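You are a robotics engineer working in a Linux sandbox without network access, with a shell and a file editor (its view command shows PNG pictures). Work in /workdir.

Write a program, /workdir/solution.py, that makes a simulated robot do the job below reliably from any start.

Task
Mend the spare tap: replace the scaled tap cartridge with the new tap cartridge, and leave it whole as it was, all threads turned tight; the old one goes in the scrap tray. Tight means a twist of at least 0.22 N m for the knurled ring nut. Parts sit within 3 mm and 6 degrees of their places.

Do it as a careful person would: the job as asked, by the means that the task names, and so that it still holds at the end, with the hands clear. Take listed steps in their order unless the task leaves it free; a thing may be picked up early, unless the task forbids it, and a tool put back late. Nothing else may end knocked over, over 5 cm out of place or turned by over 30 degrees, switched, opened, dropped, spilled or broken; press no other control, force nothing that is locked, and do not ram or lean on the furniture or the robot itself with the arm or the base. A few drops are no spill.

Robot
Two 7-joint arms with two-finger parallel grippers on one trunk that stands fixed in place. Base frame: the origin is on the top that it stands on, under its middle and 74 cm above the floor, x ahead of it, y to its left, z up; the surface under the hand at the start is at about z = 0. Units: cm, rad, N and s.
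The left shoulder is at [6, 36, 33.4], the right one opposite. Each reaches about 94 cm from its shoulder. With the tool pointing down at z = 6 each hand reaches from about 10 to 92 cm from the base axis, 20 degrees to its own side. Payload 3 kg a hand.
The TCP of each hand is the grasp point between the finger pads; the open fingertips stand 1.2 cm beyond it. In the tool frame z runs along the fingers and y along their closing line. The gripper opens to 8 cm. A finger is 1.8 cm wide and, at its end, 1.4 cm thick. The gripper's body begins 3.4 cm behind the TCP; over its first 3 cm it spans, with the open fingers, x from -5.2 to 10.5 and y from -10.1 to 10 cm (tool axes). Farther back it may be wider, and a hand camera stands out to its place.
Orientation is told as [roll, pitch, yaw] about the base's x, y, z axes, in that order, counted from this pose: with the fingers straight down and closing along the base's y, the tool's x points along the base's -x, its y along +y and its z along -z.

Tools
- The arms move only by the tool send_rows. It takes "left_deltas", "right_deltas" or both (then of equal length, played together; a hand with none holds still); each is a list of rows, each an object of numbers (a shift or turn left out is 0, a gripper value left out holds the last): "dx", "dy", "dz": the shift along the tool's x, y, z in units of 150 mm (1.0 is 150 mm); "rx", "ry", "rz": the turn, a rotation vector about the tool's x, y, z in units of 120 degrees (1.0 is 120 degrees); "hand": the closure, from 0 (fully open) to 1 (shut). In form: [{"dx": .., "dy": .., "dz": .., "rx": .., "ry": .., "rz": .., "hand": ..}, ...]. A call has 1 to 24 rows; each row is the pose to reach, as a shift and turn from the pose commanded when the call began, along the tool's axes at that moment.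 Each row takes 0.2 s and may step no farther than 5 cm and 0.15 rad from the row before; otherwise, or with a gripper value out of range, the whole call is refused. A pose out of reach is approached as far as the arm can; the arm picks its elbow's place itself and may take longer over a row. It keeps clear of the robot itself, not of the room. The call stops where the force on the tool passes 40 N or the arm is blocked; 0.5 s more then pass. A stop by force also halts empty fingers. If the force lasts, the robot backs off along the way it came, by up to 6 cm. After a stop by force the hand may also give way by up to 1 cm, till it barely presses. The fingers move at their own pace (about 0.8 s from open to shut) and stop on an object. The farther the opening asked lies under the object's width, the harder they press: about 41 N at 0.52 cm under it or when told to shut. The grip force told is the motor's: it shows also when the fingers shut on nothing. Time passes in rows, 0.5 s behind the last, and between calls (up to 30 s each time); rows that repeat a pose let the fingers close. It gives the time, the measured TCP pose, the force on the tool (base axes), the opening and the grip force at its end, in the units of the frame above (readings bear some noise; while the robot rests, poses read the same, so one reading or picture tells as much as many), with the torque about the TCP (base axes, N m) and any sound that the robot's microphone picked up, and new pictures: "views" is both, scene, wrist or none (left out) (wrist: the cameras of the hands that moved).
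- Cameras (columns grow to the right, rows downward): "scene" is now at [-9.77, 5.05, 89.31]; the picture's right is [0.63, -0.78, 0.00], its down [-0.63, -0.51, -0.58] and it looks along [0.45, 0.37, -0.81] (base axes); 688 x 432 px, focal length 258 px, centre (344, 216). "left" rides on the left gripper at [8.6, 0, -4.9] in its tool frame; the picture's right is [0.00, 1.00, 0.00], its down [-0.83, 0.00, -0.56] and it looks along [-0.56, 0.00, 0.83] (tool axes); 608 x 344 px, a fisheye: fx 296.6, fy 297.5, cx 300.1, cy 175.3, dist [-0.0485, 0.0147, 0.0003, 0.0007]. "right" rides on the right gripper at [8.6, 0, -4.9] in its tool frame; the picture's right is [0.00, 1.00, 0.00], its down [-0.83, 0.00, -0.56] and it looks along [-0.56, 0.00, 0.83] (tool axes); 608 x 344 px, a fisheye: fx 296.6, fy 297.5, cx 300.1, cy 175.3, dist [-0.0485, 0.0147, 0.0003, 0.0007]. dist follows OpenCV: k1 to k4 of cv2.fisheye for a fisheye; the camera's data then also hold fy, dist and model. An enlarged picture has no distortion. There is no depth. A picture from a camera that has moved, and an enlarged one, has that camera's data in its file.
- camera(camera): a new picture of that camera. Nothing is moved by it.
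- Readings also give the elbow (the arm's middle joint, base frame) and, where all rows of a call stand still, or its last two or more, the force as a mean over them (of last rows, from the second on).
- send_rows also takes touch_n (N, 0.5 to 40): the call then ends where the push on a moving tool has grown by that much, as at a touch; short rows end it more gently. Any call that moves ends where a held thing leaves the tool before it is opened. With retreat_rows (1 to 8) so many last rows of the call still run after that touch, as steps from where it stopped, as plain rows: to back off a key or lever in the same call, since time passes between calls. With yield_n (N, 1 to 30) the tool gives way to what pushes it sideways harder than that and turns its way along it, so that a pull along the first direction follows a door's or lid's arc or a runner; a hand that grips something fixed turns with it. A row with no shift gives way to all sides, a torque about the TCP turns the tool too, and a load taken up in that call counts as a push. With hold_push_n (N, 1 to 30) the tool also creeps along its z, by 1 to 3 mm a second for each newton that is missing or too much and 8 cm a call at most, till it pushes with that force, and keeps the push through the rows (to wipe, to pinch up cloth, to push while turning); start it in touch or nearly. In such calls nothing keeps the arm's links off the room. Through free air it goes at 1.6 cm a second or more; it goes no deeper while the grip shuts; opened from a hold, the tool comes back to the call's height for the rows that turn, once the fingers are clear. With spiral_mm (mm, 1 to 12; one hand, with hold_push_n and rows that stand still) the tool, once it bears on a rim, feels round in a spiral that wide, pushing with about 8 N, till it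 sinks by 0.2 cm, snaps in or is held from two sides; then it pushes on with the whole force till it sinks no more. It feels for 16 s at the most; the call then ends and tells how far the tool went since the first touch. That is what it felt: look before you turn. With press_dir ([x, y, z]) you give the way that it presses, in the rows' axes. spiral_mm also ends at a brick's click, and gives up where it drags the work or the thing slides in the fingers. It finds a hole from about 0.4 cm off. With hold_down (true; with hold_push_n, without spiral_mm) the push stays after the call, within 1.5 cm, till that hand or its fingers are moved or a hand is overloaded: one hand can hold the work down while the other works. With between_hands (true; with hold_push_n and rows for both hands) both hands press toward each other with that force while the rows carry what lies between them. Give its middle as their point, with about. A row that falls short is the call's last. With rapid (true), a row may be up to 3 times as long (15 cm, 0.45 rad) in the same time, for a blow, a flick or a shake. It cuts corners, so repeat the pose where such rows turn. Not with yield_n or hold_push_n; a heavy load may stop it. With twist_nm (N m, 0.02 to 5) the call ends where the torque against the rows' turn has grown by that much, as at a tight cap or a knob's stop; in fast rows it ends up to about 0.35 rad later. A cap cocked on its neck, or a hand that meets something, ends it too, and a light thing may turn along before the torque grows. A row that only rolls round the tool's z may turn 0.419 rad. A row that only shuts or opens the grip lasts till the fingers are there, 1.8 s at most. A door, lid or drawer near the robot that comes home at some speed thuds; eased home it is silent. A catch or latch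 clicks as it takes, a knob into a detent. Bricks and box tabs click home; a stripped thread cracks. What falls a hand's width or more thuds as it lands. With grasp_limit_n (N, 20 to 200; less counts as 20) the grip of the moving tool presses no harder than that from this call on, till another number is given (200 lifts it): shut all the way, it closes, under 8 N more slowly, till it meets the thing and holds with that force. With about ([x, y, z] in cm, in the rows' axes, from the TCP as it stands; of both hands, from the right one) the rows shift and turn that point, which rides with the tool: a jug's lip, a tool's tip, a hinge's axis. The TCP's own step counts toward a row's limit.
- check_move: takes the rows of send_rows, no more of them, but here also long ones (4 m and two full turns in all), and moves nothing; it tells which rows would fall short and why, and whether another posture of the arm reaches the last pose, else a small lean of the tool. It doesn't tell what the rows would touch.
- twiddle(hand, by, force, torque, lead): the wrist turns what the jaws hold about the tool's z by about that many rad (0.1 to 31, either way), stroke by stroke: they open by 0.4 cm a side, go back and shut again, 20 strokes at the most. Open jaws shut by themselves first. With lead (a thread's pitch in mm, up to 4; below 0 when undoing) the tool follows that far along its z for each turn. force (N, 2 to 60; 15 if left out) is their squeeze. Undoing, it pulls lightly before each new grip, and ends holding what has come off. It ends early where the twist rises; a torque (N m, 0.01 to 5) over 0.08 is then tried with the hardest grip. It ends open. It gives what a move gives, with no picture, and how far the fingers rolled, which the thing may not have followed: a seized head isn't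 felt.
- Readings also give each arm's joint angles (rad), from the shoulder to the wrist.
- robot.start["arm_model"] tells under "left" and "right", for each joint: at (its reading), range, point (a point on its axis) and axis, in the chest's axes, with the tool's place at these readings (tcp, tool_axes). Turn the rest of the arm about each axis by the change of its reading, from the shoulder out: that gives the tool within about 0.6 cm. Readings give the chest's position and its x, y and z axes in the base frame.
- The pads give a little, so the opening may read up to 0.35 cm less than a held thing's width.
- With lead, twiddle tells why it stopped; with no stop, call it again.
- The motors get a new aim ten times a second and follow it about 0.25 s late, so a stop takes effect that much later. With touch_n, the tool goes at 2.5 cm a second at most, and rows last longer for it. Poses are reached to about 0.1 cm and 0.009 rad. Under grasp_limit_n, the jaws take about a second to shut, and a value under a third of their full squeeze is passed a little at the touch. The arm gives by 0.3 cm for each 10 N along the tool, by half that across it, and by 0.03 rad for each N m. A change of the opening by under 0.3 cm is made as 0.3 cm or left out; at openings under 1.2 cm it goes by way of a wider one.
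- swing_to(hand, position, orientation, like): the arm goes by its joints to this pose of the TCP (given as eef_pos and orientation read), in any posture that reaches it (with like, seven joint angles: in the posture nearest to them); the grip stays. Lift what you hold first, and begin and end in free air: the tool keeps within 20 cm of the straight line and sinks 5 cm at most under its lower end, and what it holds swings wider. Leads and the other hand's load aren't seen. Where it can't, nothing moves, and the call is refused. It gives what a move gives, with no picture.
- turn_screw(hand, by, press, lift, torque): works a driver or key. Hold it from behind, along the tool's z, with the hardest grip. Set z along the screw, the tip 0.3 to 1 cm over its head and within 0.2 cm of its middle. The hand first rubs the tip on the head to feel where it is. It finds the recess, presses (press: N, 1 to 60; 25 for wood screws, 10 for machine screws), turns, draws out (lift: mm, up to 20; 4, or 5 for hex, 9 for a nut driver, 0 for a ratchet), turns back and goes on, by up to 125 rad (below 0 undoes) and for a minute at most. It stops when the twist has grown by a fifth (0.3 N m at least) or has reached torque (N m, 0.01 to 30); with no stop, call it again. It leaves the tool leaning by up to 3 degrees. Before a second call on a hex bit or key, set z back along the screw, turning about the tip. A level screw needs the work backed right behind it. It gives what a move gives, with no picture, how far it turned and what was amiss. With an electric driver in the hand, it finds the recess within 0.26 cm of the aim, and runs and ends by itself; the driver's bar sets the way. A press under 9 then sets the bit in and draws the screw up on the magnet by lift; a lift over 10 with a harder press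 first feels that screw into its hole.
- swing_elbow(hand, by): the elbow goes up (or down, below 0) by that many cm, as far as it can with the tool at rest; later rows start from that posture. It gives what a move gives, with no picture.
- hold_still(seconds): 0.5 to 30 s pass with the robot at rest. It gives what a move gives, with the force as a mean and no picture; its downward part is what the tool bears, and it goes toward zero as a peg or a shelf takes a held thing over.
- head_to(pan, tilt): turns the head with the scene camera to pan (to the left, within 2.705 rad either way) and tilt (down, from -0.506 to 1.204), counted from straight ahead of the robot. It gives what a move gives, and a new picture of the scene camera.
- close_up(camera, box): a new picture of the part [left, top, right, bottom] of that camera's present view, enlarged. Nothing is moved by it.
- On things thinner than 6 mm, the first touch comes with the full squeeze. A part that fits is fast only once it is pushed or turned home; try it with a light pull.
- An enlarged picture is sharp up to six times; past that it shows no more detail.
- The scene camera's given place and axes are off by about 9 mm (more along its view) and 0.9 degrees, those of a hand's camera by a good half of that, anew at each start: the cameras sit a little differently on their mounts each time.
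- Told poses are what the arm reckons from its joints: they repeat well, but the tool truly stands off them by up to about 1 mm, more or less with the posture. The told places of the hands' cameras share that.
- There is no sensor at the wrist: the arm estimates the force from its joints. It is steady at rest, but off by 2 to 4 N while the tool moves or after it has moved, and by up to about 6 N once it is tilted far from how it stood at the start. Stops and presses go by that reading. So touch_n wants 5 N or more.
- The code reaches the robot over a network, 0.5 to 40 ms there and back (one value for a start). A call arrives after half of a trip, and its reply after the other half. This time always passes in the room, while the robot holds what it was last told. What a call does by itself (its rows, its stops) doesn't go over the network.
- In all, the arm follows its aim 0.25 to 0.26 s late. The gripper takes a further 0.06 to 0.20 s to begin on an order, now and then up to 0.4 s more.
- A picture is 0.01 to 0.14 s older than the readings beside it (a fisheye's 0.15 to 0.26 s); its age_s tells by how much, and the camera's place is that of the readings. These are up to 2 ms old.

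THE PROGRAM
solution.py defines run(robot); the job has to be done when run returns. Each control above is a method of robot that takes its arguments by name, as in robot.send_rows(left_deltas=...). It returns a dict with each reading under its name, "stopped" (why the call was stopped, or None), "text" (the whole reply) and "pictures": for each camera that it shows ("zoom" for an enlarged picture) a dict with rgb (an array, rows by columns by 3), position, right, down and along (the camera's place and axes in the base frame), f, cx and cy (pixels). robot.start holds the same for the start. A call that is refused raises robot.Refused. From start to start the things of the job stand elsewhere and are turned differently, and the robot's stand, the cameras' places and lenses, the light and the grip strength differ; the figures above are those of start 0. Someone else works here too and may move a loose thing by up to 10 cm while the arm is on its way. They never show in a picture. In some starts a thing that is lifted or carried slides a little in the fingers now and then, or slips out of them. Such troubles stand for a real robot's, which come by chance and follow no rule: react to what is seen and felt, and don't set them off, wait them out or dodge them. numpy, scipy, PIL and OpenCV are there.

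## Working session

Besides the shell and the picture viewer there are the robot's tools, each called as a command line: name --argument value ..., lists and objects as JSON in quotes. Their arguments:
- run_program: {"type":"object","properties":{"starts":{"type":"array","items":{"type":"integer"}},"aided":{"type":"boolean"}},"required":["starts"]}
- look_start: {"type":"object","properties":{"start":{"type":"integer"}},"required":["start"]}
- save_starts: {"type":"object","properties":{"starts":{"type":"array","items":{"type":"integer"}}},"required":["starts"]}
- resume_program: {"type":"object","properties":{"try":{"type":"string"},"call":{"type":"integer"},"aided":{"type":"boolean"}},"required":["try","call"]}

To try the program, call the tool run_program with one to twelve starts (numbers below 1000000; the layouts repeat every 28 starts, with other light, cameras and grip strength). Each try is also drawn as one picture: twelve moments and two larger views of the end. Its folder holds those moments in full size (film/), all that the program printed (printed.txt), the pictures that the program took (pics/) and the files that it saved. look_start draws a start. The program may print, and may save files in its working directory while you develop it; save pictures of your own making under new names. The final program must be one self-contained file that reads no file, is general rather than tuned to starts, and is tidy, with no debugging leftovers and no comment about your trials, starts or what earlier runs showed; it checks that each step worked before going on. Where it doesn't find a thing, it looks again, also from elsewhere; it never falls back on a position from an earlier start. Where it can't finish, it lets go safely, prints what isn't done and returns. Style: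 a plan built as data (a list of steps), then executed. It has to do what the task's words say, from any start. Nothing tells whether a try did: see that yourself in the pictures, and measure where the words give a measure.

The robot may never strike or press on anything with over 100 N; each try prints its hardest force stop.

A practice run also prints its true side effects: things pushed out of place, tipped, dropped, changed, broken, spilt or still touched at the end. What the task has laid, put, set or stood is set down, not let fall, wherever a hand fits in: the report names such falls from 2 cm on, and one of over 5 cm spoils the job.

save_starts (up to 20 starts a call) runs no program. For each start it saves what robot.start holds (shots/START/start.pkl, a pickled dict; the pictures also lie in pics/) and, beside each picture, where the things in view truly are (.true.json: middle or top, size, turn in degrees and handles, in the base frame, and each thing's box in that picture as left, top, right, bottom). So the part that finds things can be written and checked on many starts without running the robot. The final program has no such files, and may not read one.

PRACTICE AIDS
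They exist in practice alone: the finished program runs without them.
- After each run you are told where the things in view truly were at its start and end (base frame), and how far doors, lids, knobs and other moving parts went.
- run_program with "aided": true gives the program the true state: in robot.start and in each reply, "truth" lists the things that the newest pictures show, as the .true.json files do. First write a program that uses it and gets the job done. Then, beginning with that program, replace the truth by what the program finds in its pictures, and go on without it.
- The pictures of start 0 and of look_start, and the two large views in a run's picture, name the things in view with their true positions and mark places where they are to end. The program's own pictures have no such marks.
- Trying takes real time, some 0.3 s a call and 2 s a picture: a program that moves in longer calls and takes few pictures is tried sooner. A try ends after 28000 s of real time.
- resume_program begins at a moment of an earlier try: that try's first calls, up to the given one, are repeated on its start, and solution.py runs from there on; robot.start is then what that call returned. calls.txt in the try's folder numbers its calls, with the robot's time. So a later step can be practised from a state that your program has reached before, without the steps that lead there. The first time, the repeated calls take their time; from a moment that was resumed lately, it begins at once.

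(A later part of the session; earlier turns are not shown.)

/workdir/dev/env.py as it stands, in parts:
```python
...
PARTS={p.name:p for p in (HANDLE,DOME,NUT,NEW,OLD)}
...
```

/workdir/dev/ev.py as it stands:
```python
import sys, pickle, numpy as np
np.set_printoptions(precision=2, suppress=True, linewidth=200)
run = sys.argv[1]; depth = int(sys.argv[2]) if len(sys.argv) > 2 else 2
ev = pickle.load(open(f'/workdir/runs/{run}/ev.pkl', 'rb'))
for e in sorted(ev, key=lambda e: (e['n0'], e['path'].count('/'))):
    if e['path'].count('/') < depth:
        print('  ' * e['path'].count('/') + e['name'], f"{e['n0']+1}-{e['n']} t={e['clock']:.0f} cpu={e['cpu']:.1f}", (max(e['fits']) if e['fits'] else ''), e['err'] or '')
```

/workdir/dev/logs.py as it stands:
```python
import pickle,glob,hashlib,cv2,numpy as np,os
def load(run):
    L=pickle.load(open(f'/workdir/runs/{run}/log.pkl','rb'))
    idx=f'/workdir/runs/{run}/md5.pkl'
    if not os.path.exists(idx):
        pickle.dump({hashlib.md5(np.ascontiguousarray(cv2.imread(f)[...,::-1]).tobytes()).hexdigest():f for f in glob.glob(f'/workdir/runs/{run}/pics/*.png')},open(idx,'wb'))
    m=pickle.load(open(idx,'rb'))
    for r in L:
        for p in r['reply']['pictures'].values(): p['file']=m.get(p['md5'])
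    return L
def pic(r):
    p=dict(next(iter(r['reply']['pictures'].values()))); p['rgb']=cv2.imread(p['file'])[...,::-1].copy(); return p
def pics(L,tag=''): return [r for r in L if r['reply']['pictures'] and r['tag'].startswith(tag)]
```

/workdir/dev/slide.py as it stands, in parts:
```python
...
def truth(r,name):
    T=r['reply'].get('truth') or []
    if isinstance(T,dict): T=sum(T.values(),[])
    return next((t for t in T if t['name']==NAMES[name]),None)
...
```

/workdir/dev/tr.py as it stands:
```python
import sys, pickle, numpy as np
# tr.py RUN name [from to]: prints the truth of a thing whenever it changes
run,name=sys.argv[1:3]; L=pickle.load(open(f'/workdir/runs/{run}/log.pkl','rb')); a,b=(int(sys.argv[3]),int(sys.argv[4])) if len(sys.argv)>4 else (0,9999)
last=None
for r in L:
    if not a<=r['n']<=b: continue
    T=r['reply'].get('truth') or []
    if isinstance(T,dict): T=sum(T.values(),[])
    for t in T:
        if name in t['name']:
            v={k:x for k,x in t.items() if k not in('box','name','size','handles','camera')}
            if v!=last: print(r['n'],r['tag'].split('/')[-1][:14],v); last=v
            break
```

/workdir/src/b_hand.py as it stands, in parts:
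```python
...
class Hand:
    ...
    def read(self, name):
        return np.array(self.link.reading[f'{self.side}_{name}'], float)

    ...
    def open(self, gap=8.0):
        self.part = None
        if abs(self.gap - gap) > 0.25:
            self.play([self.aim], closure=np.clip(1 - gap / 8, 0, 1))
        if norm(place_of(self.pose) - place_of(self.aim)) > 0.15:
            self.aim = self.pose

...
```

run_program --starts '[6,8,13,15,11,18,19,20,21,23]' --aided true

```text
start 6: the program ran to its end; ended at 253 s after 212 calls; force stops 0; side effects: none; picture: runs/026_start6/film.png
truly, at the start (base frame, cm): new tap cartridge middle [30.6, 36.1, 4.2], turned -149.0 degrees; tap handle middle [35.5, 28.9, 15.0], turned -90.0 degrees; dome cover middle [35.5, 25.5, 12.3], turned -90.0 degrees; scrap tray top [19.9, 23.1, 0.4], turned -90.0 degrees; pump unit middle [52.5, -9.5, 7.6], turned -90.0 degrees; leaflet middle [56.6, 25.9, 13.3], turned -96.0 degrees; filter housing middle [39.1, 69.0, 6.9], turned -90.0 degrees; filter housing middle [30.3, 69.0, 6.9], turned -90.0 degrees; turned pump stand middle [52.5, -9.5, 5.0], turned -90.0 degrees; filter housing middle [21.5, 69.0, 6.9], turned -90.0 degrees; soap flask middle [43.5, -11.5, 5.6], turned -90.0 degrees
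truly, at the end (base frame, cm): new tap cartridge middle [30.6, 36.1, 4.2], turned -149.0 degrees; tap handle middle [28.5, 10.5, 1.7], turned 29.0 degrees; knurled ring nut middle [37.2, 12.1, 1.2], turned -73.0 degrees; dome cover middle [17.4, 9.1, 1.1], turned -91.0 degrees; scaled tap cartridge middle [20.1, 22.9, 4.6], turned 29.0 degrees; scrap tray top [19.9, 23.1, 0.4], turned -90.0 degrees; pump unit middle [52.5, -9.5, 7.6], turned -90.0 degrees; rail bow middle [52.4, -31.0, 7.5], turned -90.0 degrees; soap flask middle [43.5, -11.5, 5.6], turned -90.0 degrees; turned pump stand middle [52.5, -9.5, 5.0], turned -90.0 degrees; filter housing middle [30.3, 69.0, 6.9], turned -90.0 degrees; filter housing middle [21.5, 69.0, 6.9], turned -90.0 degrees; filter housing middle [39.1, 69.0, 6.9], turned -90.0 degrees; leaflet middle [67.9, -29.5, 13.3], turned -90.0 degrees; pump collar middle [35.0, -13.0, 1.0], turned -90.0 degrees
put the new cartridge in: no hand can get at the new cartridge
put the new cartridge in: no hand can get at the new cartridge
put the new cartridge in: no hand can get at the new cartridge
put the new cartridge in: no hand can get at the new cartridge
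put the new cartridge in: no hand can get at the new cartridge
put the new cartridge in: no hand can get at the new cartridge
Stopped: it went wrong too often. Not done: put the new cartridge in; screw the ring nut on tight; press the dome cover on; put the handle on; take the hands away
real 342

start 8: the program ran to its end; ended at 583 s after 447 calls; force stops 0; side effects: none; picture: runs/026_start8/film.png
truly, at the start (base frame, cm): new tap cartridge middle [23.8, 47.6, 4.2], turned -50.0 degrees; tap handle middle [35.5, 38.9, 15.0], turned -90.0 degrees; dome cover middle [35.5, 35.5, 12.3], turned -90.0 degrees; scrap tray top [32.7, 17.1, 0.4], turned 7.0 degrees; pump unit middle [52.5, 0.5, 7.6], turned -90.0 degrees; soap flask middle [43.5, -1.5, 5.6], turned -90.0 degrees; turned pump stand middle [52.5, 0.5, 5.0], turned -90.0 degrees; leaflet middle [56.8, 30.9, 13.3], turned -90.0 degrees; filter housing middle [39.1, 79.0, 6.9], turned -90.0 degrees; filter housing middle [30.3, 79.0, 6.9], turned -90.0 degrees; rail bow middle [52.4, -21.0, 7.5], turned -90.0 degrees; pump collar middle [35.0, -3.0, 1.0], turned -90.0 degrees; brush pot middle [28.5, 7.0, 2.4], turned -90.0 degrees; scrap tray middle [32.7, 17.1, 1.1], turned 7.0 degrees; filter housing middle [21.5, 79.0, 6.9], turned -90.0 degrees; pump head middle [27.0, -3.8, 1.1], turned -90.0 degrees
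truly, at the end (base frame, cm): new tap cartridge middle [35.3, 35.5, 10.8], turned -90.0 degrees; tap handle middle [35.5, 38.9, 15.0], turned -90.0 degrees; dome cover middle [35.5, 35.5, 12.3], turned -6.0 degrees; scaled tap cartridge middle [32.7, 17.2, 4.6], turned -111.0 degrees; scrap tray top [32.7, 17.1, 0.4], turned 7.0 degrees; rail bow middle [52.4, -21.0, 7.5], turned -90.0 degrees; pump unit middle [52.5, 0.5, 7.6], turned -90.0 degrees; soap flask middle [43.5, -1.5, 5.6], turned -90.0 degrees; leaflet middle [67.9, -19.5, 13.3], turned -90.0 degrees; turned pump stand middle [52.5, 0.5, 5.0], turned -90.0 degrees; long drilled block middle [52.5, -21.0, 1.7], turned -90.0 degrees; caddy base middle [40.6, -19.5, 2.7], turned -90.0 degrees; filter housing middle [30.3, 79.0, 6.9], turned -90.0 degrees; pump collar middle [35.0, -3.0, 1.0], turned -90.0 degrees; filter housing middle [21.5, 79.0, 6.9], turned -90.0 degrees; filter housing middle [39.1, 79.0, 6.9], turned -90.0 degrees
press the dome cover on: the dome cover does not go into its place
The tap is mended.
real 696

start 13: the program ran to its end; ended at 404 s after 325 calls; force stops 0; side effects: none; picture: runs/026_start13/film.png
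truly, at the start (base frame, cm): new tap cartridge middle [40.1, 19.7, 4.2], turned 103.0 degrees; tap handle middle [30.5, 28.9, 15.0], turned -90.0 degrees; dome cover middle [30.5, 25.5, 12.3], turned -90.0 degrees; scrap tray top [12.8, 16.2, 0.4], turned -38.0 degrees; pump unit middle [47.5, -9.5, 7.6], turned -90.0 degrees; turned pump stand middle [47.5, -9.5, 5.0], turned -90.0 degrees; soap flask middle [38.5, -11.5, 5.6], turned -90.0 degrees; leaflet middle [59.6, 32.5, 13.3], turned -96.0 degrees; filter housing middle [34.1, 69.0, 6.9], turned -90.0 degrees; filter housing middle [25.3, 69.0, 6.9], turned -90.0 degrees; brush pot middle [23.5, -3.0, 2.4], turned -90.0 degrees; pump collar middle [30.0, -13.0, 1.0], turned -90.0 degrees
truly, at the end (base frame, cm): new tap cartridge middle [30.3, 25.5, 10.8], turned -90.0 degrees; tap handle middle [30.4, 28.8, 15.0], turned -90.0 degrees; dome cover middle [30.5, 25.5, 12.3], turned 0.0 degrees; scaled tap cartridge middle [13.0, 15.9, 4.6], turned -69.0 degrees; scrap tray top [12.8, 16.2, 0.4], turned -38.0 degrees; pump unit middle [47.5, -9.5, 7.6], turned -90.0 degrees; rail bow middle [47.4, -31.0, 7.5], turned -90.0 degrees; turned pump stand middle [47.5, -9.5, 5.0], turned -90.0 degrees; soap flask middle [38.5, -11.5, 5.6], turned -90.0 degrees; leaflet middle [62.9, -29.5, 13.3], turned -90.0 degrees; filter housing middle [34.1, 69.0, 6.9], turned -90.0 degrees; filter housing middle [25.3, 69.0, 6.9], turned -90.0 degrees; filter housing middle [16.5, 69.0, 6.9], turned -90.0 degrees
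The tap is mended.
real 537

start 15: the program ran to its end; ended at 596 s after 457 calls; force stops 0; side effects: none; picture: runs/026_start15/film.png
truly, at the start (base frame, cm): new tap cartridge middle [40.2, 45.6, 4.2], turned -102.0 degrees; tap handle middle [35.5, 38.9, 15.0], turned -90.0 degrees; dome cover middle [35.5, 35.5, 12.3], turned -90.0 degrees; scrap tray top [27.1, 23.3, 0.4], turned -24.0 degrees; pump unit middle [52.5, 0.5, 7.6], turned -90.0 degrees; filter housing middle [39.1, 79.0, 6.9], turned -90.0 degrees; filter housing middle [30.3, 79.0, 6.9], turned -90.0 degrees; soap flask middle [43.5, -1.5, 5.6], turned -90.0 degrees; filter housing middle [21.5, 79.0, 6.9], turned -90.0 degrees; turned pump stand middle [52.5, 0.5, 5.0], turned -90.0 degrees; leaflet middle [60.8, 36.4, 13.3], turned -106.0 degrees; rail bow middle [52.4, -21.0, 7.5], turned -90.0 degrees; pump collar middle [35.0, -3.0, 1.0], turned -90.0 degrees; brush pot middle [28.5, 7.0, 2.4], turned -90.0 degrees
truly, at the end (base frame, cm): new tap cartridge middle [35.4, 35.5, 10.8], turned -87.0 degrees; tap handle middle [35.4, 38.8, 15.0], turned -88.0 degrees; dome cover middle [35.5, 35.5, 12.3], turned -113.0 degrees; scaled tap cartridge middle [27.0, 23.2, 4.6], turned -85.0 degrees; scrap tray top [27.1, 23.3, 0.4], turned -24.0 degrees; rail bow middle [52.4, -21.0, 7.5], turned -90.0 degrees; pump unit middle [52.5, 0.5, 7.6], turned -90.0 degrees; soap flask middle [43.5, -1.5, 5.6], turned -90.0 degrees; leaflet middle [67.9, -19.5, 13.3], turned -90.0 degrees; turned pump stand middle [52.5, 0.5, 5.0], turned -90.0 degrees; long drilled block middle [52.5, -21.0, 1.7], turned -90.0 degrees; caddy base middle [40.6, -19.5, 2.7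], turned -90.0 degrees; filter housing middle [30.3, 79.0, 6.9], turned -90.0 degrees; pump collar middle [35.0, -3.0, 1.0], turned -90.0 degrees; filter housing middle [21.5, 79.0, 6.9], turned -90.0 degrees; filter housing middle [39.1, 79.0, 6.9], turned -90.0 degrees
put the new cartridge in: the new cartridge could not be taken squarely
put the new cartridge in: the new cartridge left the fingers
The tap is mended.
real 721

start 11: the program ran to its end; ended at 449 s after 359 calls; force stops 0; side effects: none; picture: runs/026_start11/film.png
truly, at the start (base frame, cm): new tap cartridge middle [22.9, 28.0, 4.2], turned -101.0 degrees; tap handle middle [35.5, 28.9, 15.0], turned -90.0 degrees; dome cover middle [35.5, 25.5, 12.3], turned -90.0 degrees; scrap tray top [30.8, 14.0, 0.4], turned -27.0 degrees; filter housing middle [39.1, 69.0, 6.9], turned -90.0 degrees; filter housing middle [30.3, 69.0, 6.9], turned -90.0 degrees; pump unit middle [52.5, -9.5, 7.6], turned -90.0 degrees; filter housing middle [21.5, 69.0, 6.9], turned -90.0 degrees; soap flask middle [43.5, -11.5, 5.6], turned -90.0 degrees; turned pump stand middle [52.5, -9.5, 5.0], turned -90.0 degrees; leaflet middle [58.8, 25.4, 13.3], turned -72.0 degrees
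truly, at the end (base frame, cm): new tap cartridge middle [35.4, 25.6, 10.8], turned -91.0 degrees; tap handle middle [35.6, 28.9, 15.0], turned -91.0 degrees; dome cover middle [35.5, 25.5, 12.3], turned -131.0 degrees; scaled tap cartridge middle [30.7, 13.8, 4.6], turned -59.0 degrees; scrap tray top [30.8, 14.0, 0.4], turned -27.0 degrees; pump unit middle [52.5, -9.5, 7.6], turned -90.0 degrees; rail bow middle [52.4, -31.0, 7.5], turned -90.0 degrees; soap flask middle [43.5, -11.5, 5.6], turned -90.0 degrees; turned pump stand middle [52.5, -9.5, 5.0], turned -90.0 degrees; filter housing middle [30.3, 69.0, 6.9], turned -90.0 degrees; leaflet middle [67.9, -29.5, 13.3], turned -90.0 degrees; filter housing middle [21.5, 69.0, 6.9], turned -90.0 degrees; filter housing middle [39.1, 69.0, 6.9], turned -90.0 degrees; pump collar middle [35.0, -13.0, 1.0], turned -90.0 degrees
The tap is mended.
real 594

start 18: the program ran to its end; ended at 124 s after 96 calls; force stops 0; side effects: none; picture: runs/026_start18/film.png
truly, at the start (base frame, cm): new tap cartridge middle [25.1, 36.4, 4.2], turned 2.0 degrees; tap handle middle [30.5, 28.9, 15.0], turned -90.0 degrees; dome cover middle [30.5, 25.5, 12.3], turned -90.0 degrees; scrap tray top [24.1, 11.1, 0.4], turned 19.0 degrees; pump unit middle [47.5, -9.5, 7.6], turned -90.0 degrees; filter housing middle [34.1, 69.0, 6.9], turned -90.0 degrees; turned pump stand middle [47.5, -9.5, 5.0], turned -90.0 degrees; soap flask middle [38.5, -11.5, 5.6], turned -90.0 degrees; filter housing middle [25.3, 69.0, 6.9], turned -90.0 degrees; rail bow middle [47.4, -31.0, 7.5], turned -90.0 degrees; leaflet middle [61.4, 31.4, 13.3], turned -90.0 degrees; filter housing middle [16.5, 69.0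, 6.9], turned -90.0 degrees
truly, at the end (base frame, cm): new tap cartridge middle [25.1, 36.4, 4.2], turned 2.0 degrees; tap handle middle [35.2, -3.9, 1.7], turned 163.0 degrees; dome cover middle [30.5, 25.5, 12.3], turned -90.0 degrees; scaled tap cartridge middle [30.3, 25.5, 10.8], turned -90.0 degrees; scrap tray top [24.1, 11.1, 0.4], turned 19.0 degrees; pump unit middle [47.5, -9.5, 7.6], turned -90.0 degrees; rail bow middle [47.4, -31.0, 7.5], turned -90.0 degrees; turned pump stand middle [47.5, -9.5, 5.0], turned -90.0 degrees; soap flask middle [38.5, -11.5, 5.6], turned -90.0 degrees; leaflet middle [62.9, -29.5, 13.3], turned -90.0 degrees; filter housing middle [34.1, 69.0, 6.9], turned -90.0 degrees; filter housing middle [25.3, 69.0, 6.9], turned -90.0 degrees; filter housing middle [16.5, 69.0, 6.9], turned -90.0 degrees
take the handle off: there is no room for the handle
take the handle off: there is no room for the handle
take the handle off: there is no room for the handle
take the handle off: there is no room for the handle
take the handle off: there is no room for the handle
take the handle off: there is no room for the handle
Stopped: it went wrong too often. Not done: take the handle off; take the dome cover off; unscrew the ring nut; put the scaled cartridge in the scrap tray; put the new cartridge in; screw the ring nut on tight; press the dome cover on; put the handle on; take the hands away
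real 203

start 19: the program ran to its end; ended at 410 s after 277 calls; force stops 0; side effects: none; picture: runs/026_start19/film.png
truly, at the start (base frame, cm): new tap cartridge middle [22.7, 24.8, 4.2], turned 177.0 degrees; tap handle middle [35.5, 28.9, 15.0], turned -90.0 degrees; dome cover middle [35.5, 25.5, 12.3], turned -90.0 degrees; scrap tray top [28.7, 6.8, 0.4], turned 2.0 degrees; pump unit middle [52.5, -9.5, 7.6], turned -90.0 degrees; leaflet middle [56.1, 17.1, 13.3], turned -94.0 degrees; turned pump stand middle [52.5, -9.5, 5.0], turned -90.0 degrees; soap flask middle [43.5, -11.5, 5.6], turned -90.0 degrees; rail bow middle [52.4, -31.0, 7.5], turned -90.0 degrees; pump collar middle [35.0, -13.0, 1.0], turned -90.0 degrees; brush pot middle [28.5, -3.0, 2.4], turned -90.0 degrees; scrap tray middle [28.7, 6.8, 1.1], turned 2.0 degrees; filter housing middle [39.1, 69.0, 6.9], turned -90.0 degrees; filter housing middle [30.3, 69.0, 6.9], turned -90.0 degrees; leaflet middle [67.9, -29.5, 13.3], turned -90.0 degrees
truly, at the end (base frame, cm): new tap cartridge middle [26.3, 30.8, 1.6], turned 91.0 degrees; tap handle middle [14.6, 16.9, 1.7], turned -64.0 degrees; knurled ring nut middle [40.1, 11.9, 1.2], turned -62.0 degrees; dome cover middle [14.5, 7.3, 1.1], turned 30.0 degrees; scaled tap cartridge middle [28.7, 6.7, 4.6], turned -87.0 degrees; scrap tray top [28.7, 6.8, 0.4], turned 2.0 degrees; pump unit middle [52.5, -9.5, 7.6], turned -90.0 degrees; rail bow middle [52.4, -31.0, 7.5], turned -90.0 degrees; soap flask middle [43.5, -11.5, 5.6], turned -90.0 degrees; turned pump stand middle [52.5, -9.5, 5.0], turned -90.0 degrees; filter housing middle [30.3, 69.0, 6.9], turned -90.0 degrees; leaflet middle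 [67.9, -29.5, 13.3], turned -90.0 degrees; filter housing middle [21.5, 69.0, 6.9], turned -90.0 degrees; filter housing middle [39.1, 69.0, 6.9], turned -90.0 degrees; leaflet middle [56.1, 17.1, 13.3], turned -94.0 degrees; pump collar middle [35.0, -13.0, 1.0], turned -90.0 degrees
put the new cartridge in: the new cartridge left the fingers
put the new cartridge in: the new cartridge cannot be passed to the other hand
put the new cartridge in: no hand can get at the new cartridge
put the new cartridge in: no hand can get at the new cartridge
put the new cartridge in: no hand can get at the new cartridge
put the new cartridge in: no hand can get at the new cartridge
Stopped: it went wrong too often. Not done: put the new cartridge in; screw the ring nut on tight; press the dome cover on; put the handle on; take the hands away
real 518

start 20: the program ran to its end; ended at 467 s after 371 calls; force stops 0; side effects: none; picture: runs/026_start20/film.png
truly, at the start (base frame, cm): new tap cartridge middle [23.5, 38.5, 4.2], turned -17.0 degrees; tap handle middle [35.5, 28.9, 15.0], turned -90.0 degrees; dome cover middle [35.5, 25.5, 12.3], turned -90.0 degrees; scrap tray top [23.8, 15.0, 0.4], turned 14.0 degrees; pump unit middle [52.5, -9.5, 7.6], turned -90.0 degrees; leaflet middle [56.8, 27.9, 13.3], turned -94.0 degrees; turned pump stand middle [52.5, -9.5, 5.0], turned -90.0 degrees; soap flask middle [43.5, -11.5, 5.6], turned -90.0 degrees; filter housing middle [39.1, 69.0, 6.9], turned -90.0 degrees; brush pot middle [28.5, -3.0, 2.4], turned -90.0 degrees; filter housing middle [30.3, 69.0, 6.9], turned -90.0 degrees; pump collar middle [35.0, -13.0, 1.0], turned -90.0 degrees
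truly, at the end (base frame, cm): new tap cartridge middle [35.3, 25.5, 10.8], turned -90.0 degrees; tap handle middle [35.4, 28.8, 15.0], turned -90.0 degrees; dome cover middle [35.5, 25.5, 12.3], turned 46.0 degrees; scaled tap cartridge middle [23.7, 15.0, 4.6], turned -75.0 degrees; scrap tray top [23.8, 15.0, 0.4], turned 14.0 degrees; pump unit middle [52.5, -9.5, 7.6], turned -90.0 degrees; rail bow middle [52.4, -31.0, 7.5], turned -90.0 degrees; soap flask middle [43.5, -11.5, 5.6], turned -90.0 degrees; turned pump stand middle [52.5, -9.5, 5.0], turned -90.0 degrees; filter housing middle [30.3, 69.0, 6.9], turned -90.0 degrees; filter housing middle [21.5, 69.0, 6.9], turned -90.0 degrees; leaflet middle [67.9, -29.5, 13.3], turned -90.0 degrees; filter housing middle [39.1, 69.0, 6.9], turned -90.0 degrees; pump collar middle [35.0, -13.0, 1.0], turned -90.0 degrees
put the new cartridge in: no hand can get at the new cartridge
The tap is mended.
real 586

start 21: the program ran to its end; ended at 394 s after 320 calls; force stops 0; side effects: none; picture: runs/026_start21/film.png
truly, at the start (base frame, cm): new tap cartridge middle [26.6, 29.0, 4.2], turned -82.0 degrees; tap handle middle [35.5, 23.9, 15.0], turned -90.0 degrees; dome cover middle [35.5, 20.5, 12.3], turned -90.0 degrees; scrap tray top [32.8, 7.1, 0.4], turned -29.0 degrees; leaflet middle [67.9, -34.5, 13.3], turned -90.0 degrees; rail bow middle [52.4, -36.0, 7.5], turned -90.0 degrees; pump unit middle [52.5, -14.5, 7.6], turned -90.0 degrees; long drilled block middle [52.5, -36.0, 1.7], turned -90.0 degrees; filter housing middle [39.1, 64.0, 6.9], turned -90.0 degrees; leaflet middle [59.9, 28.6, 13.3], turned -110.0 degrees; turned pump stand middle [52.5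, -14.5, 5.0], turned -90.0 degrees; filter housing middle [30.3, 64.0, 6.9], turned -90.0 degrees
truly, at the end (base frame, cm): new tap cartridge middle [35.4, 20.5, 10.8], turned -90.0 degrees; tap handle middle [35.5, 23.9, 15.0], turned -90.0 degrees; dome cover middle [35.5, 20.5, 12.3], turned -44.0 degrees; scaled tap cartridge middle [32.5, 6.9, 4.6], turned -58.0 degrees; scrap tray top [32.8, 7.1, 0.4], turned -29.0 degrees; pump unit middle [52.5, -14.5, 7.6], turned -90.0 degrees; turned pump stand middle [52.5, -14.5, 5.0], turned -90.0 degrees; soap flask middle [43.5, -16.5, 5.6], turned -90.0 degrees; rail bow middle [52.4, -36.0, 7.5], turned -90.0 degrees; filter housing middle [30.3, 64.0, 6.9], turned -90.0 degrees; filter housing middle [21.5, 64.0, 6.9], turned -90.0 degrees; filter housing middle [39.1, 64.0, 6.9], turned -90.0 degrees; pump collar middle [35.0, -18.0, 1.0], turned -90.0 degrees
The tap is mended.
real 502

start 23: the program ran to its end; ended at 142 s after 114 calls; force stops 0; side effects: tap dome is still touched; picture: runs/026_start23/film.png
truly, at the start (base frame, cm): new tap cartridge middle [28.1, 46.2, 4.2], turned -149.0 degrees; tap handle middle [30.5, 33.9, 15.0], turned -90.0 degrees; dome cover middle [30.5, 30.5, 12.3], turned -90.0 degrees; scrap tray top [22.9, 16.1, 0.4], turned 6.0 degrees; pump unit middle [47.5, -4.5, 7.6], turned -90.0 degrees; turned pump stand middle [47.5, -4.5, 5.0], turned -90.0 degrees; leaflet middle [58.8, 29.9, 13.3], turned -98.0 degrees; soap flask middle [38.5, -6.5, 5.6], turned -90.0 degrees; filter housing middle [34.1, 74.0, 6.9], turned -90.0 degrees; rail bow middle [47.4, -26.0, 7.5], turned -90.0 degrees; leaflet middle [62.9, -24.5, 13.3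], turned -90.0 degrees; filter housing middle [25.3, 74.0, 6.9], turned -90.0 degrees; pump collar middle [30.0, -8.0, 1.0], turned -90.0 degrees
truly, at the end (base frame, cm): new tap cartridge middle [28.1, 46.2, 4.2], turned -149.0 degrees; tap handle middle [37.8, 17.1, 1.7], turned -151.0 degrees; knurled ring nut middle [30.5, 30.5, 11.5], turned -90.0 degrees; dome cover middle [49.8, -10.1, 41.5], turned -92.0 degrees; scaled tap cartridge middle [30.3, 30.5, 10.8], turned -90.0 degrees; scrap tray top [22.9, 16.1, 0.4], turned 6.0 degrees; pump unit middle [47.5, -4.5, 7.6], turned -90.0 degrees; rail bow middle [47.4, -26.0, 7.5], turned -90.0 degrees; turned pump stand middle [47.5, -4.5, 5.0], turned -90.0 degrees; leaflet middle [62.9, -24.5, 13.3], turned -90.0 degrees; soap flask middle [38.5, -6.5, 5.6], turned -90.0 degrees; filter housing middle [34.1, 74.0, 6.9], turned -90.0 degrees; filter housing middle [25.3, 74.0, 6.9], turned -90.0 degrees; long drilled block middle [47.5, -26.0, 1.7], turned -90.0 degrees; filter housing middle [16.5, 74.0, 6.9], turned -90.0 degrees; caddy base middle [35.6, -24.5, 2.7], turned -90.0 degrees
take the dome cover off: there is no room for the dome cover
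take the dome cover off: there is no room for the dome cover
take the dome cover off: there is no room for the dome cover
take the dome cover off: there is no room for the dome cover
take the dome cover off: there is no room for the dome cover
take the dome cover off: there is no room for the dome cover
Stopped: it went wrong too often. Not done: take the dome cover off; unscrew the ring nut; put the scaled cartridge in the scrap tray; put the new cartridge in; screw the ring nut on tight; press the dome cover on; put the handle on; take the hands away
real 233
```

```bash
cd /workdir && python3 dev/chart.py /tmp/a.png 026_start18 026_start23 026_start19 026_start15; python3 dev/err.py 026_start6 190 203 110 | cut -c1-170;  python3 dev/err.py 026_start18 62 75 110 | cut -c1-170; python3 dev/err.py 026_start23 92 100 110 | cut -c1-170
```

```text
190 travel check l2  every row is in reach
191 travel send_ l13  [30.09,66.03,50.03] [-0.0,-0.0,0.0] F[-0.5,-1.5,0.3] g8.0 q7 -0.66 
192 withdraw swing r hand=left posit=[30.090405522400353, 66.01142040266254, 50.000012908240386] orien=[0.0, 0.0, 0.0] like=[0.42, -0.97, -0.78, 2.12, -0.63, 1.78, -0.3] 
193 choose_gras check r6  right hand would fall short: row 3, 4, 5, 6 (row 3: the arm would meet the other arm; short by 2.0 cm and 0.08
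194 choose_gras check r8  right hand would fall short: row 5, 6, 7, 8 (row 5: the arm would meet the other arm; short by 2.3 cm and 0.03
197 choose_gras check r6  right hand would fall short: row 3, 4, 5, 6 (row 3: the arm would meet the other arm; short by 2.0 cm and 0.08
198 choose_gras check r8  right hand would fall short: row 5, 6, 7, 8 (row 5: the arm would meet the other arm; short by 2.3 cm and 0.03
201 choose_gras check r6  right hand would fall short: row 3, 4, 5, 6 (row 3: the arm would meet the other arm; short by 2.0 cm and 0.08
202 choose_gras check r8  right hand would fall short: row 5, 6, 7, 8 (row 5: the arm would meet the other arm; short by 2.3 cm and 0.03
63 sight_load close r  
66 come_free send_ r7 touch=25 [30.5,25.42,23.45] [0.0,0.0,1.87] F[0.1,-2.1,-2.8] g4.15 q7 -0.56 
68 sight_load close r  
71 come_free send_ r7 touch=25 [30.49,25.38,29.43] [0.0,0.0,1.87] F[-1.5,-1.2,-2.6] g4.15 q7 -0.58 
73 sight_load close r  
93 sight_load close r  
96 come_free send_ r6 touch=25 [30.37,30.49,29.46] [-0.0,0.0,0.53] F[-0.5,2.2,1.5] g4.72 q7 0.62 
98 sight_load close r  
```

View /tmp/a.png

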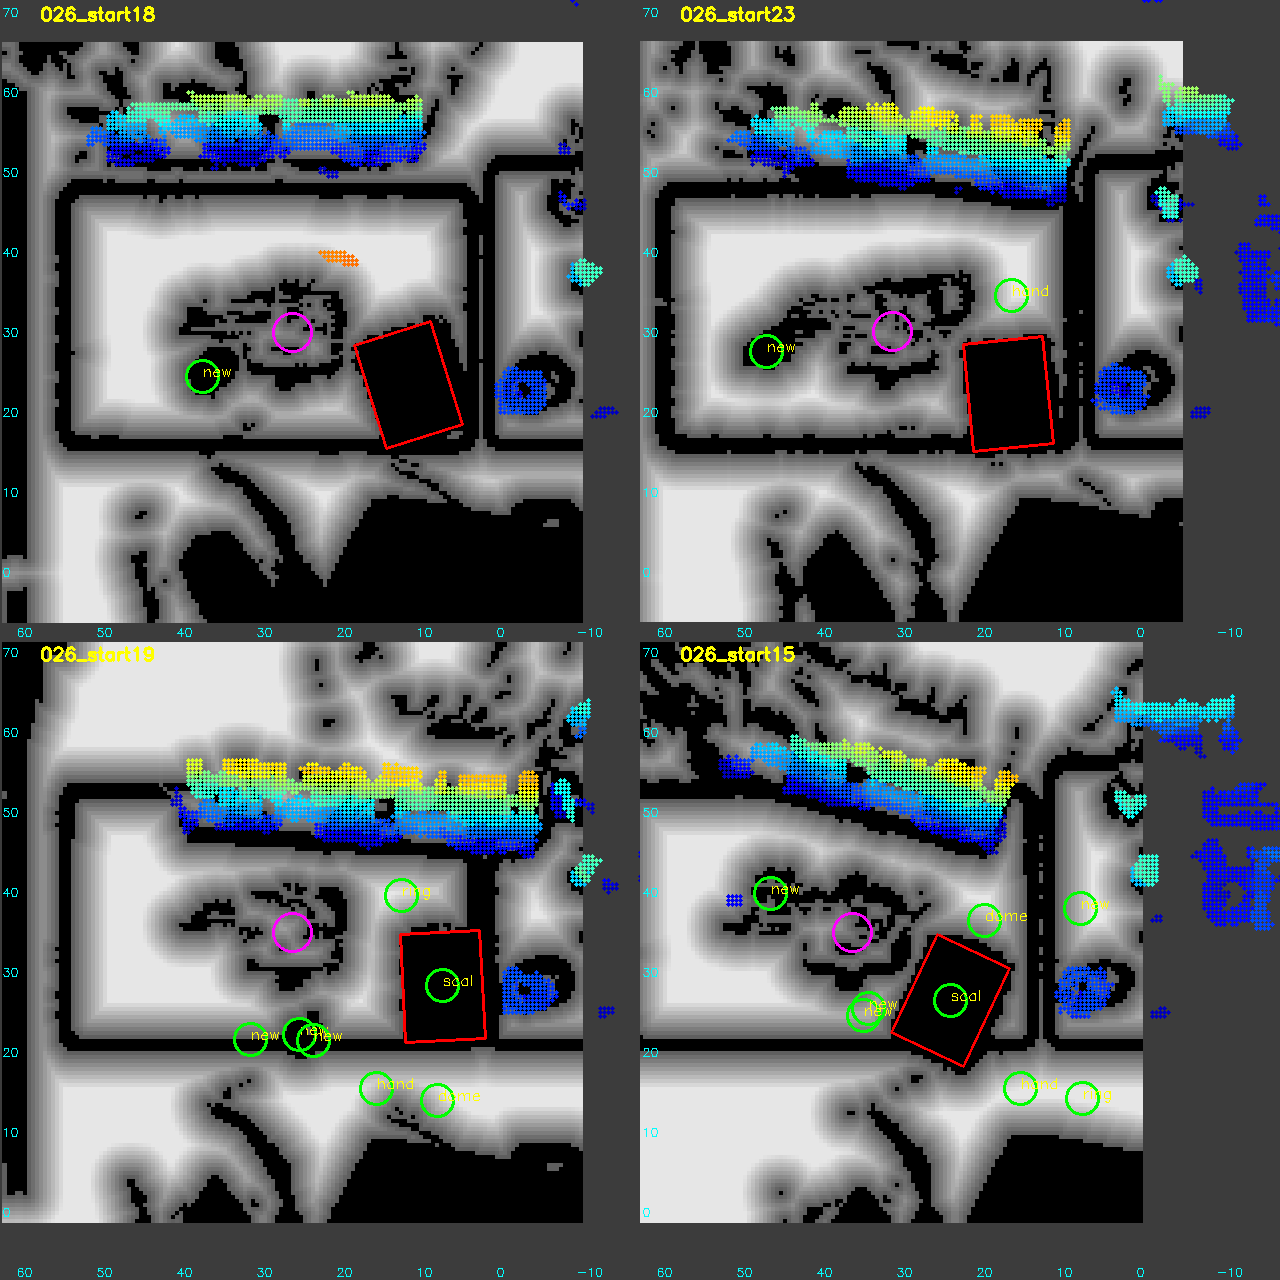

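```bash
cd /workdir && python3 dev/slide.py 026 | awk '$0 ~ /./' | cut -c1-170 | grep -v "d \[ *-\?0\.[0-3][0-9]* *-\?0\.[0-3][0-9]* *-\?0\.[01]\?[0-9]* *\]"; python3 dev/ev.py 026_start19 3 | sed -n '/mount:new/,$p' | head -24; python3 dev/tr.py 026_start19 "new tap" 170 280 | cut -c1-130 | tail -12
```

```text
026_start11 143 travel:rig ring nut [ 0.1 -0.1 -1.2] -> [-0.35  0.07 -1.22] d [-0.45  0.17 -0.02] tilt 0 0 hand tilt 0 gap 3.8
026_start15 294 travel:rig new cartridge [ 0.85  0.1  -3.27] -> [  6.02  -0.93 -20.97] d [  5.17  -1.03 -17.69] tilt 0 0 hand tilt 14 gap 0.0
026_start19 60 lift_off:r handle [ 3.28 -0.07  0.03] -> [ 3.46 -0.07 -1.83] d [ 0.18 -0.   -1.86] tilt 3 12 hand tilt 0 gap 4.09
026_start19 90 travel:rig dome cover [ 0.17 -0.12 -0.51] -> [ 0.02 -0.01 -1.58] d [-0.14  0.11 -1.07] tilt 0 2 hand tilt 0 gap 4.62
026_start19 193 travel:rig new cartridge [ 0.01  0.28 -3.41] -> [ -9.65   6.81 -27.56] d [ -9.66   6.53 -24.16] tilt 0 98 hand tilt 0 gap 0.0
mount:new cartridge 176-193 t=240 cpu=4.3 0.53 Setback('the new cartridge left the fingers')
  hold:right:new cartridge 176-189 t=236 cpu=4.0 0.53 
    pick:right:new cartridge 176-189 t=236 cpu=4.0 0.53 
  sight_load:right 190-191 t=237 cpu=0.3 0.51 
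  travel:right 192-193 t=240 cpu=0.0  Setback('the new cartridge left the fingers')
come_free 194-196 t=244 cpu=0.0  
mount:new cartridge 197-239 t=323 cpu=31.1 0.52 Misheld('the new cartridge cannot be passed to the other hand')
  hold:right:new cartridge 197-239 t=323 cpu=31.1 0.52 Misheld('the new cartridge cannot be passed to the other hand')
    search:new cartridge 197-211 t=257 cpu=26.6 0.5 
    pick:right:new cartridge 212-211 t=257 cpu=0.0  
    engage:left 212-220 t=298 cpu=0.2 0.41 
    pick:right:new cartridge 221-237 t=322 cpu=4.0 0.52 
    set_aside:right:right 238-239 t=323 cpu=0.3 0.28 Misheld('the new cartridge cannot be passed to the other hand')
come_free 240-250 t=351 cpu=0.2  
  let_go:right 243-250 t=351 cpu=0.2  
    choose_spot:right:right 243-243 t=330 cpu=0.1  
    travel:right 244-246 t=338 cpu=0.1  
mount:new cartridge 251-269 t=397 cpu=26.4 0.52 Setback('no hand can get at the new cartridge')
  hold:right:new cartridge 251-269 t=397 cpu=26.4 0.52 Setback('no hand can get at the new cartridge')
    search:new cartridge 251-267 t=368 cpu=26.2 0.52 
    pick:right:new cartridge 268-267 t=368 cpu=0.0  
    pick:right:new cartridge 268-267 t=368 cpu=0.1  
    pick:left:new cartridge 268-269 t=397 cpu=0.1  
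come_free 270-271 t=400 cpu=0.0  
189 pick:right:new {'centre': [22.7, 24.8, 6.1], 'yaw': 177.0, 'tilt': 0, 'foot_top_z': [1.9, 10.3]}
190 sight_load:rig {'centre': [22.7, 24.8, 6.2], 'yaw': 177.0, 'tilt': 0, 'foot_top_z': [2.0, 10.4]}
193 travel:right {'centre': [17.9, 22.6, 1.6], 'yaw': -55.0, 'tilt': 98, 'foot_top_z': [-1.2, 4.4]}
236 pick:right:new {'centre': [17.9, 22.5, 1.6], 'yaw': -53.0, 'tilt': 99, 'foot_top_z': [-1.2, 4.4]}
237 pick:right:new {'centre': [17.9, 22.4, 3.6], 'yaw': -53.0, 'tilt': 99, 'foot_top_z': [0.8, 6.4]}
238 sight_load:rig {'centre': [17.9, 22.5, 3.6], 'yaw': -53.0, 'tilt': 99, 'foot_top_z': [0.8, 6.4]}
242 come_free {'centre': [19.3, 22.7, 9.4], 'yaw': -53.0, 'tilt': 99, 'foot_top_z': [6.6, 12.2]}
245 travel:right {'centre': [25.6, 28.0, 26.9], 'yaw': 101.0, 'tilt': 113, 'foot_top_z': [23.2, 30.6]}
246 travel:right {'centre': [27.1, 31.5, 10.4], 'yaw': 129.0, 'tilt': 111, 'foot_top_z': [6.7, 14.1]}
247 let_go:right {'centre': [27.0, 31.4, 5.6], 'yaw': 129.0, 'tilt': 111, 'foot_top_z': [1.9, 9.4]}
248 let_go:right {'centre': [27.1, 31.5, 1.8], 'yaw': 124.0, 'tilt': 108, 'foot_top_z': [-1.7, 5.4]}
249 let_go:right {'centre': [26.3, 30.8, 1.6], 'yaw': 91.0, 'tilt': 90, 'foot_top_z': [-0.9, 4.2]}
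```

```bash
cd /workdir && python3 dev/ev.py 026_start15 3 | sed -n '/mount:new/,/mount:ring/p' | grep -v "^  [a-z]" | head -24; python3 dev/err.py 026_start8 7 | cut -c1-330
```

```text
mount:new cartridge 178-273 t=345 cpu=21.9 0.58 Setback('the new cartridge could not be taken squarely')
    pick:right:new cartridge 178-177 t=222 cpu=0.0  
    pick:right:new cartridge 178-177 t=222 cpu=0.0  
    pick:left:new cartridge 178-203 t=260 cpu=8.1 0.54 
    set_aside:left:right 204-216 t=273 cpu=2.5 0.52 
    pick:right:new cartridge 217-219 t=281 cpu=0.0  
    pick:right:new cartridge 220-233 t=299 cpu=3.0 0.54 
    set_aside:right:right 234-246 t=314 cpu=2.0 0.57 
    pick:right:new cartridge 247-246 t=314 cpu=0.0  
    pick:right:new cartridge 247-260 t=332 cpu=4.2 0.57 
    set_aside:right:right 261-273 t=345 cpu=2.1 0.58 
come_free 274-276 t=352 cpu=0.0  
mount:new cartridge 277-294 t=371 cpu=4.1 0.58 Setback('the new cartridge left the fingers')
    pick:right:new cartridge 277-276 t=352 cpu=0.0  
    pick:right:new cartridge 277-289 t=368 cpu=3.7 0.58 
    set_aside:right:right 290-294 t=371 cpu=0.4 0.54 Setback('the new cartridge left the fingers')
come_free 295-297 t=375 cpu=0.0  
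mount:new cartridge 298-334 t=437 cpu=24.1 0.52 
    search:new cartridge 298-307 t=382 cpu=19.1 0.42 
    pick:right:new cartridge 308-320 t=421 cpu=4.3 0.48 
mount:ring nut 335-398 t=526 cpu=1.2 0.51 
== 026_start8 mount:dome cover/insert:right Setback('the dome cover does not go into its place')
364 mount send_ r1  [35.6,35.57,17.07] [-0.0,0.01,3.04] F[-1.6,-0.3,-1.9] g4.65 q7 -1.72 
365 insert send_ r19 touch=6 [35.65,35.54,13.4] [-0.0,0.01,3.04] F[0.0,0.1,0.9] g4.65 q7 -1.72 stopped in row 18 (right hand): touch;  got
366 insert send_ r4 hold_=8 spira=3 [35.64,35.42,13.43] [-0.02,0.01,3.04] F[-0.5,3.8,0.2] g4.65 q7 -1.72 the right tool went since the first touch: [-0.01, -0.13, 0.04] | stopped in row 4 (right hand): it sank and bears again, or is held from two sides; 
367 insert send_ r4 touch=6 [35.66,35.45,13.42] [-0.01,0.01,3.04] F[-0.7,1.7,-0.3] g4.65 q7 -1.72 stopped in row 3 (right hand): touch;  got
368 insert send_ r4 hold_=8 spira=3 [35.65,35.44,13.41] [-0.01,0.01,3.04] F[-2.0,1.9,1.3] g4.65 q7 -1.72 the right tool went since the first touch: [0.01, 0.01, 0.01] | stopped in row 4 (right hand): it sank and bears again, or is held from two sides; 
369 insert send_ r4 touch=6 [35.65,35.45,13.41] [-0.01,0.01,3.04] F[-1.2,0.4,1.4] g4.65 q7 -1.72 stopped in row 4 (right hand): touch;  got
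370 insert send_ r4 hold_=8 spira=3 [35.56,35.54,13.4] [-0.01,0.02,3.04] F[-0.2,0.0,0.1] g4.65 q7 -1.71 the right tool went since the first touch: [-0.11, 0.04, 0.02] | stopped in row 4 (right hand): it sank and bears again, or is held from two sides; 
```

```bash
cd /workdir && python3 dev/err.py 026_start15 217 221 140 | cut -c1-200; python3 dev/tr.py 026_start8 dome 355 420 | cut -c1-120 | head -20; python3 - <<'E'
exec(open('dev/env.py').read())
from slide import truth
import glob,os
for d in sorted(glob.glob('runs/02[356]*')):
    run=os.path.basename(d); L=load(run); out=''
    for name in ('new cartridge','ring nut','dome cover','handle'):
        rs=[r for r in L if r['tag'].startswith('mount:'+name) and r['tag'].endswith('insert:right')]
        if rs:
            h=rs[0]['state']['hands']['right']; t=truth(rs[0],name)
            out+=f" | {name[:3]} n{len(rs)} {(h['pose']@h['load'])[2,3]-PARTS[name].seat[2,3]:.2f} t{t['centre'][2] if t else 0} {t and t['tilt']}"
    if out: print(run[:3],run[9:],out)
E
```

```text
217 travel check l2  every row is in reach
218 travel send_ l18  [30.44,66.05,50.1] [0.0,0.0,-0.01] F[0.5,-2.3,-0.3] g2.85 q7 -0.63 
219 withdraw swing r hand=left posit=[30.090424510463222, 66.02284082614202, 50.00000391459321] orien=[0.0, 0.0, 0.0] like=[0.42, -0.97, -0.78, 2.12, -0.63, 1.78, -0.3] 
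220 choose_gras check r5  every row is in reach
221 travel check r3  every row is in reach
355 sight_load:rig {'centre': [24.9, 29.6, 3.1], 'yaw': -1.0, 'tilt': 0, 'foot_top_z': [2.0, 4.2]}
359 travel:right {'centre': [35.2, 35.6, 18.3], 'yaw': -7.0, 'tilt': 0, 'foot_top_z': [17.2, 19.4]}
360 sight_load:rig {'centre': [35.2, 35.6, 18.3], 'yaw': -7.0, 'tilt': 0, 'foot_top_z': [17.1, 19.4]}
363 mount:dome cov {'centre': [35.4, 35.6, 16.6], 'yaw': -7.0, 'tilt': 0, 'foot_top_z': [15.5, 17.8]}
364 mount:dome cov {'centre': [35.4, 35.6, 16.5], 'yaw': -7.0, 'tilt': 0, 'foot_top_z': [15.4, 17.7]}
365 insert:right {'centre': [35.5, 35.6, 12.4], 'yaw': -6.0, 'tilt': 0, 'foot_top_z': [11.3, 13.5]}
366 insert:right {'centre': [35.5, 35.4, 12.5], 'yaw': -6.0, 'tilt': 1, 'foot_top_z': [11.3, 13.6]}
367 insert:right {'centre': [35.5, 35.5, 12.5], 'yaw': -6.0, 'tilt': 1, 'foot_top_z': [11.3, 13.6]}
368 insert:right {'centre': [35.5, 35.5, 12.4], 'yaw': -6.0, 'tilt': 1, 'foot_top_z': [11.3, 13.6]}
369 insert:right {'centre': [35.5, 35.5, 12.4], 'yaw': -6.0, 'tilt': 0, 'foot_top_z': [11.3, 13.6]}
370 insert:right {'centre': [35.4, 35.5, 12.4], 'yaw': -6.0, 'tilt': 1, 'foot_top_z': [11.3, 13.6]}
373 come_free {'centre': [35.3, 35.5, 18.4], 'yaw': -6.0, 'tilt': 1, 'foot_top_z': [17.3, 19.5]}
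378 travel:right {'centre': [24.9, 29.4, 3.7], 'yaw': 0.0, 'tilt': 0, 'foot_top_z': [2.6, 4.9]}
379 sight_load:rig {'centre': [24.9, 29.3, 3.7], 'yaw': 0.0, 'tilt': 0, 'foot_top_z': [2.6, 4.8]}
381 set_down:right {'centre': [24.9, 29.4, 1.2], 'yaw': 0.0, 'tilt': 1, 'foot_top_z': [0.0, 2.3]}
382 set_down:right {'centre': [24.9, 29.5, 1.1], 'yaw': 0.0, 'tilt': 0, 'foot_top_z': [0.0, 2.2]}
384 set_down:right {'centre': [24.9, 29.4, 1.1], 'yaw': 0.0, 'tilt': 0, 'foot_top_z': [0.0, 2.2]}
400 pick:right:dom {'centre': [24.9, 29.5, 1.1], 'yaw': 0.0, 'tilt': 0, 'foot_top_z': [0.0, 2.2]}
401 pick:right:dom {'centre': [24.9, 29.4, 3.1], 'yaw': 0.0, 'tilt': 0, 'foot_top_z': [2.0, 4.2]}
402 sight_load:rig {'centre': [24.9, 29.4, 3.2], 'yaw': 0.0, 'tilt': 0, 'foot_top_z': [2.1, 4.3]}
023 0  | new n1 0.10 t10.8 1 | rin n1 0.54 t12.0 0 | dom n1 0.09 t12.4 0 | han n1 0.03 t15.1 2
023 10  | new n2 4.33 t15.1 1 | rin n1 0.46 t12.0 0 | dom n1 0.09 t12.4 0 | han n2 1.23 t16.5 0
023 14  | new n1 -0.00 t10.8 1 | rin n1 0.47 t12.0 0 | dom n1 0.11 t12.4 0 | han n2 1.20 t16.4 2
023 16  | new n1 0.08 t10.8 1 | rin n1 0.54 t12.0 0 | dom n1 0.29 t12.7 1 | han n2 1.21 t16.4 2
023 3  | new n1 0.13 t10.8 1 | rin n1 0.51 t12.0 0 | dom n1 0.17 t12.5 1 | han n1 -0.01 t15.1 1
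023 4  | new n1 0.11 t10.8 1 | rin n1 0.40 t12.0 0 | dom n2 0.32 t12.6 0 | han n2 1.16 t16.5 0
023 7  | new n2 4.38 t15.1 1 | rin n1 0.56 t12.0 0 | dom n1 0.06 t12.4 0 | han n1 -0.01 t15.2 1
023 9  | new n1 0.04 t10.8 0 | rin n1 0.52 t12.0 0 | dom n1 0.21 t12.6 0 | han n1 -0.01 t15.1 1
025 1  | new n1 0.16 t10.8 1 | rin n1 0.53 t12.0 0 | dom n1 0.18 t12.4 1 | han n1 -0.05 t15.1 2
025 11  | new n1 -0.04 t10.8 0 | rin n1 0.33 t12.0 0 | dom n1 0.09 t12.5 2
025 13  | new n1 0.04 t10.8 1 | rin n4 3.63 t16.5 13 | dom n1 0.08 t12.4 0 | han n2 0.39 t16.7 1
025 5  | new n1 -0.01 t10.8 0 | rin n1 0.43 t12.0 0 | dom n1 0.04 t12.4 0 | han n2 1.32 t16.6 1
025 7  | new n1 -0.06 t10.8 0 | rin n1 0.47 t12.0 0 | dom n1 0.04 t12.4 0 | han n2 1.21 t16.5 1
026 11  | new n2 4.22 t15.1 1 | rin n1 0.41 t12.0 0 | dom n1 0.05 t12.4 0 | han n1 -0.07 t15.2 0
026 13  | new n1 0.03 t10.8 0 | rin n1 0.40 t12.0 0 | dom n1 0.28 t12.6 0 | han n2 1.41 t16.5 0
026 15  | new n1 -0.06 t10.8 0 | rin n1 0.49 t12.0 0 | dom n1 0.01 t12.4 0 | han n2 1.49 t16.6 0
026 20  | new n1 -0.00 t10.8 0 | rin n1 0.48 t12.0 0 | dom n1 0.24 t12.4 1 | han n1 0.08 t15.2 0
026 21  | new n1 0.07 t10.8 1 | rin n1 0.40 t12.0 0 | dom n1 0.12 t12.4 0 | han n2 1.31 t16.5 0
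026 8  | new n1 0.06 t10.8 1 | rin n1 0.62 t12.1 5 | dom n7 0.51 t12.4 0 | han n2 1.21 t16.4 0
```

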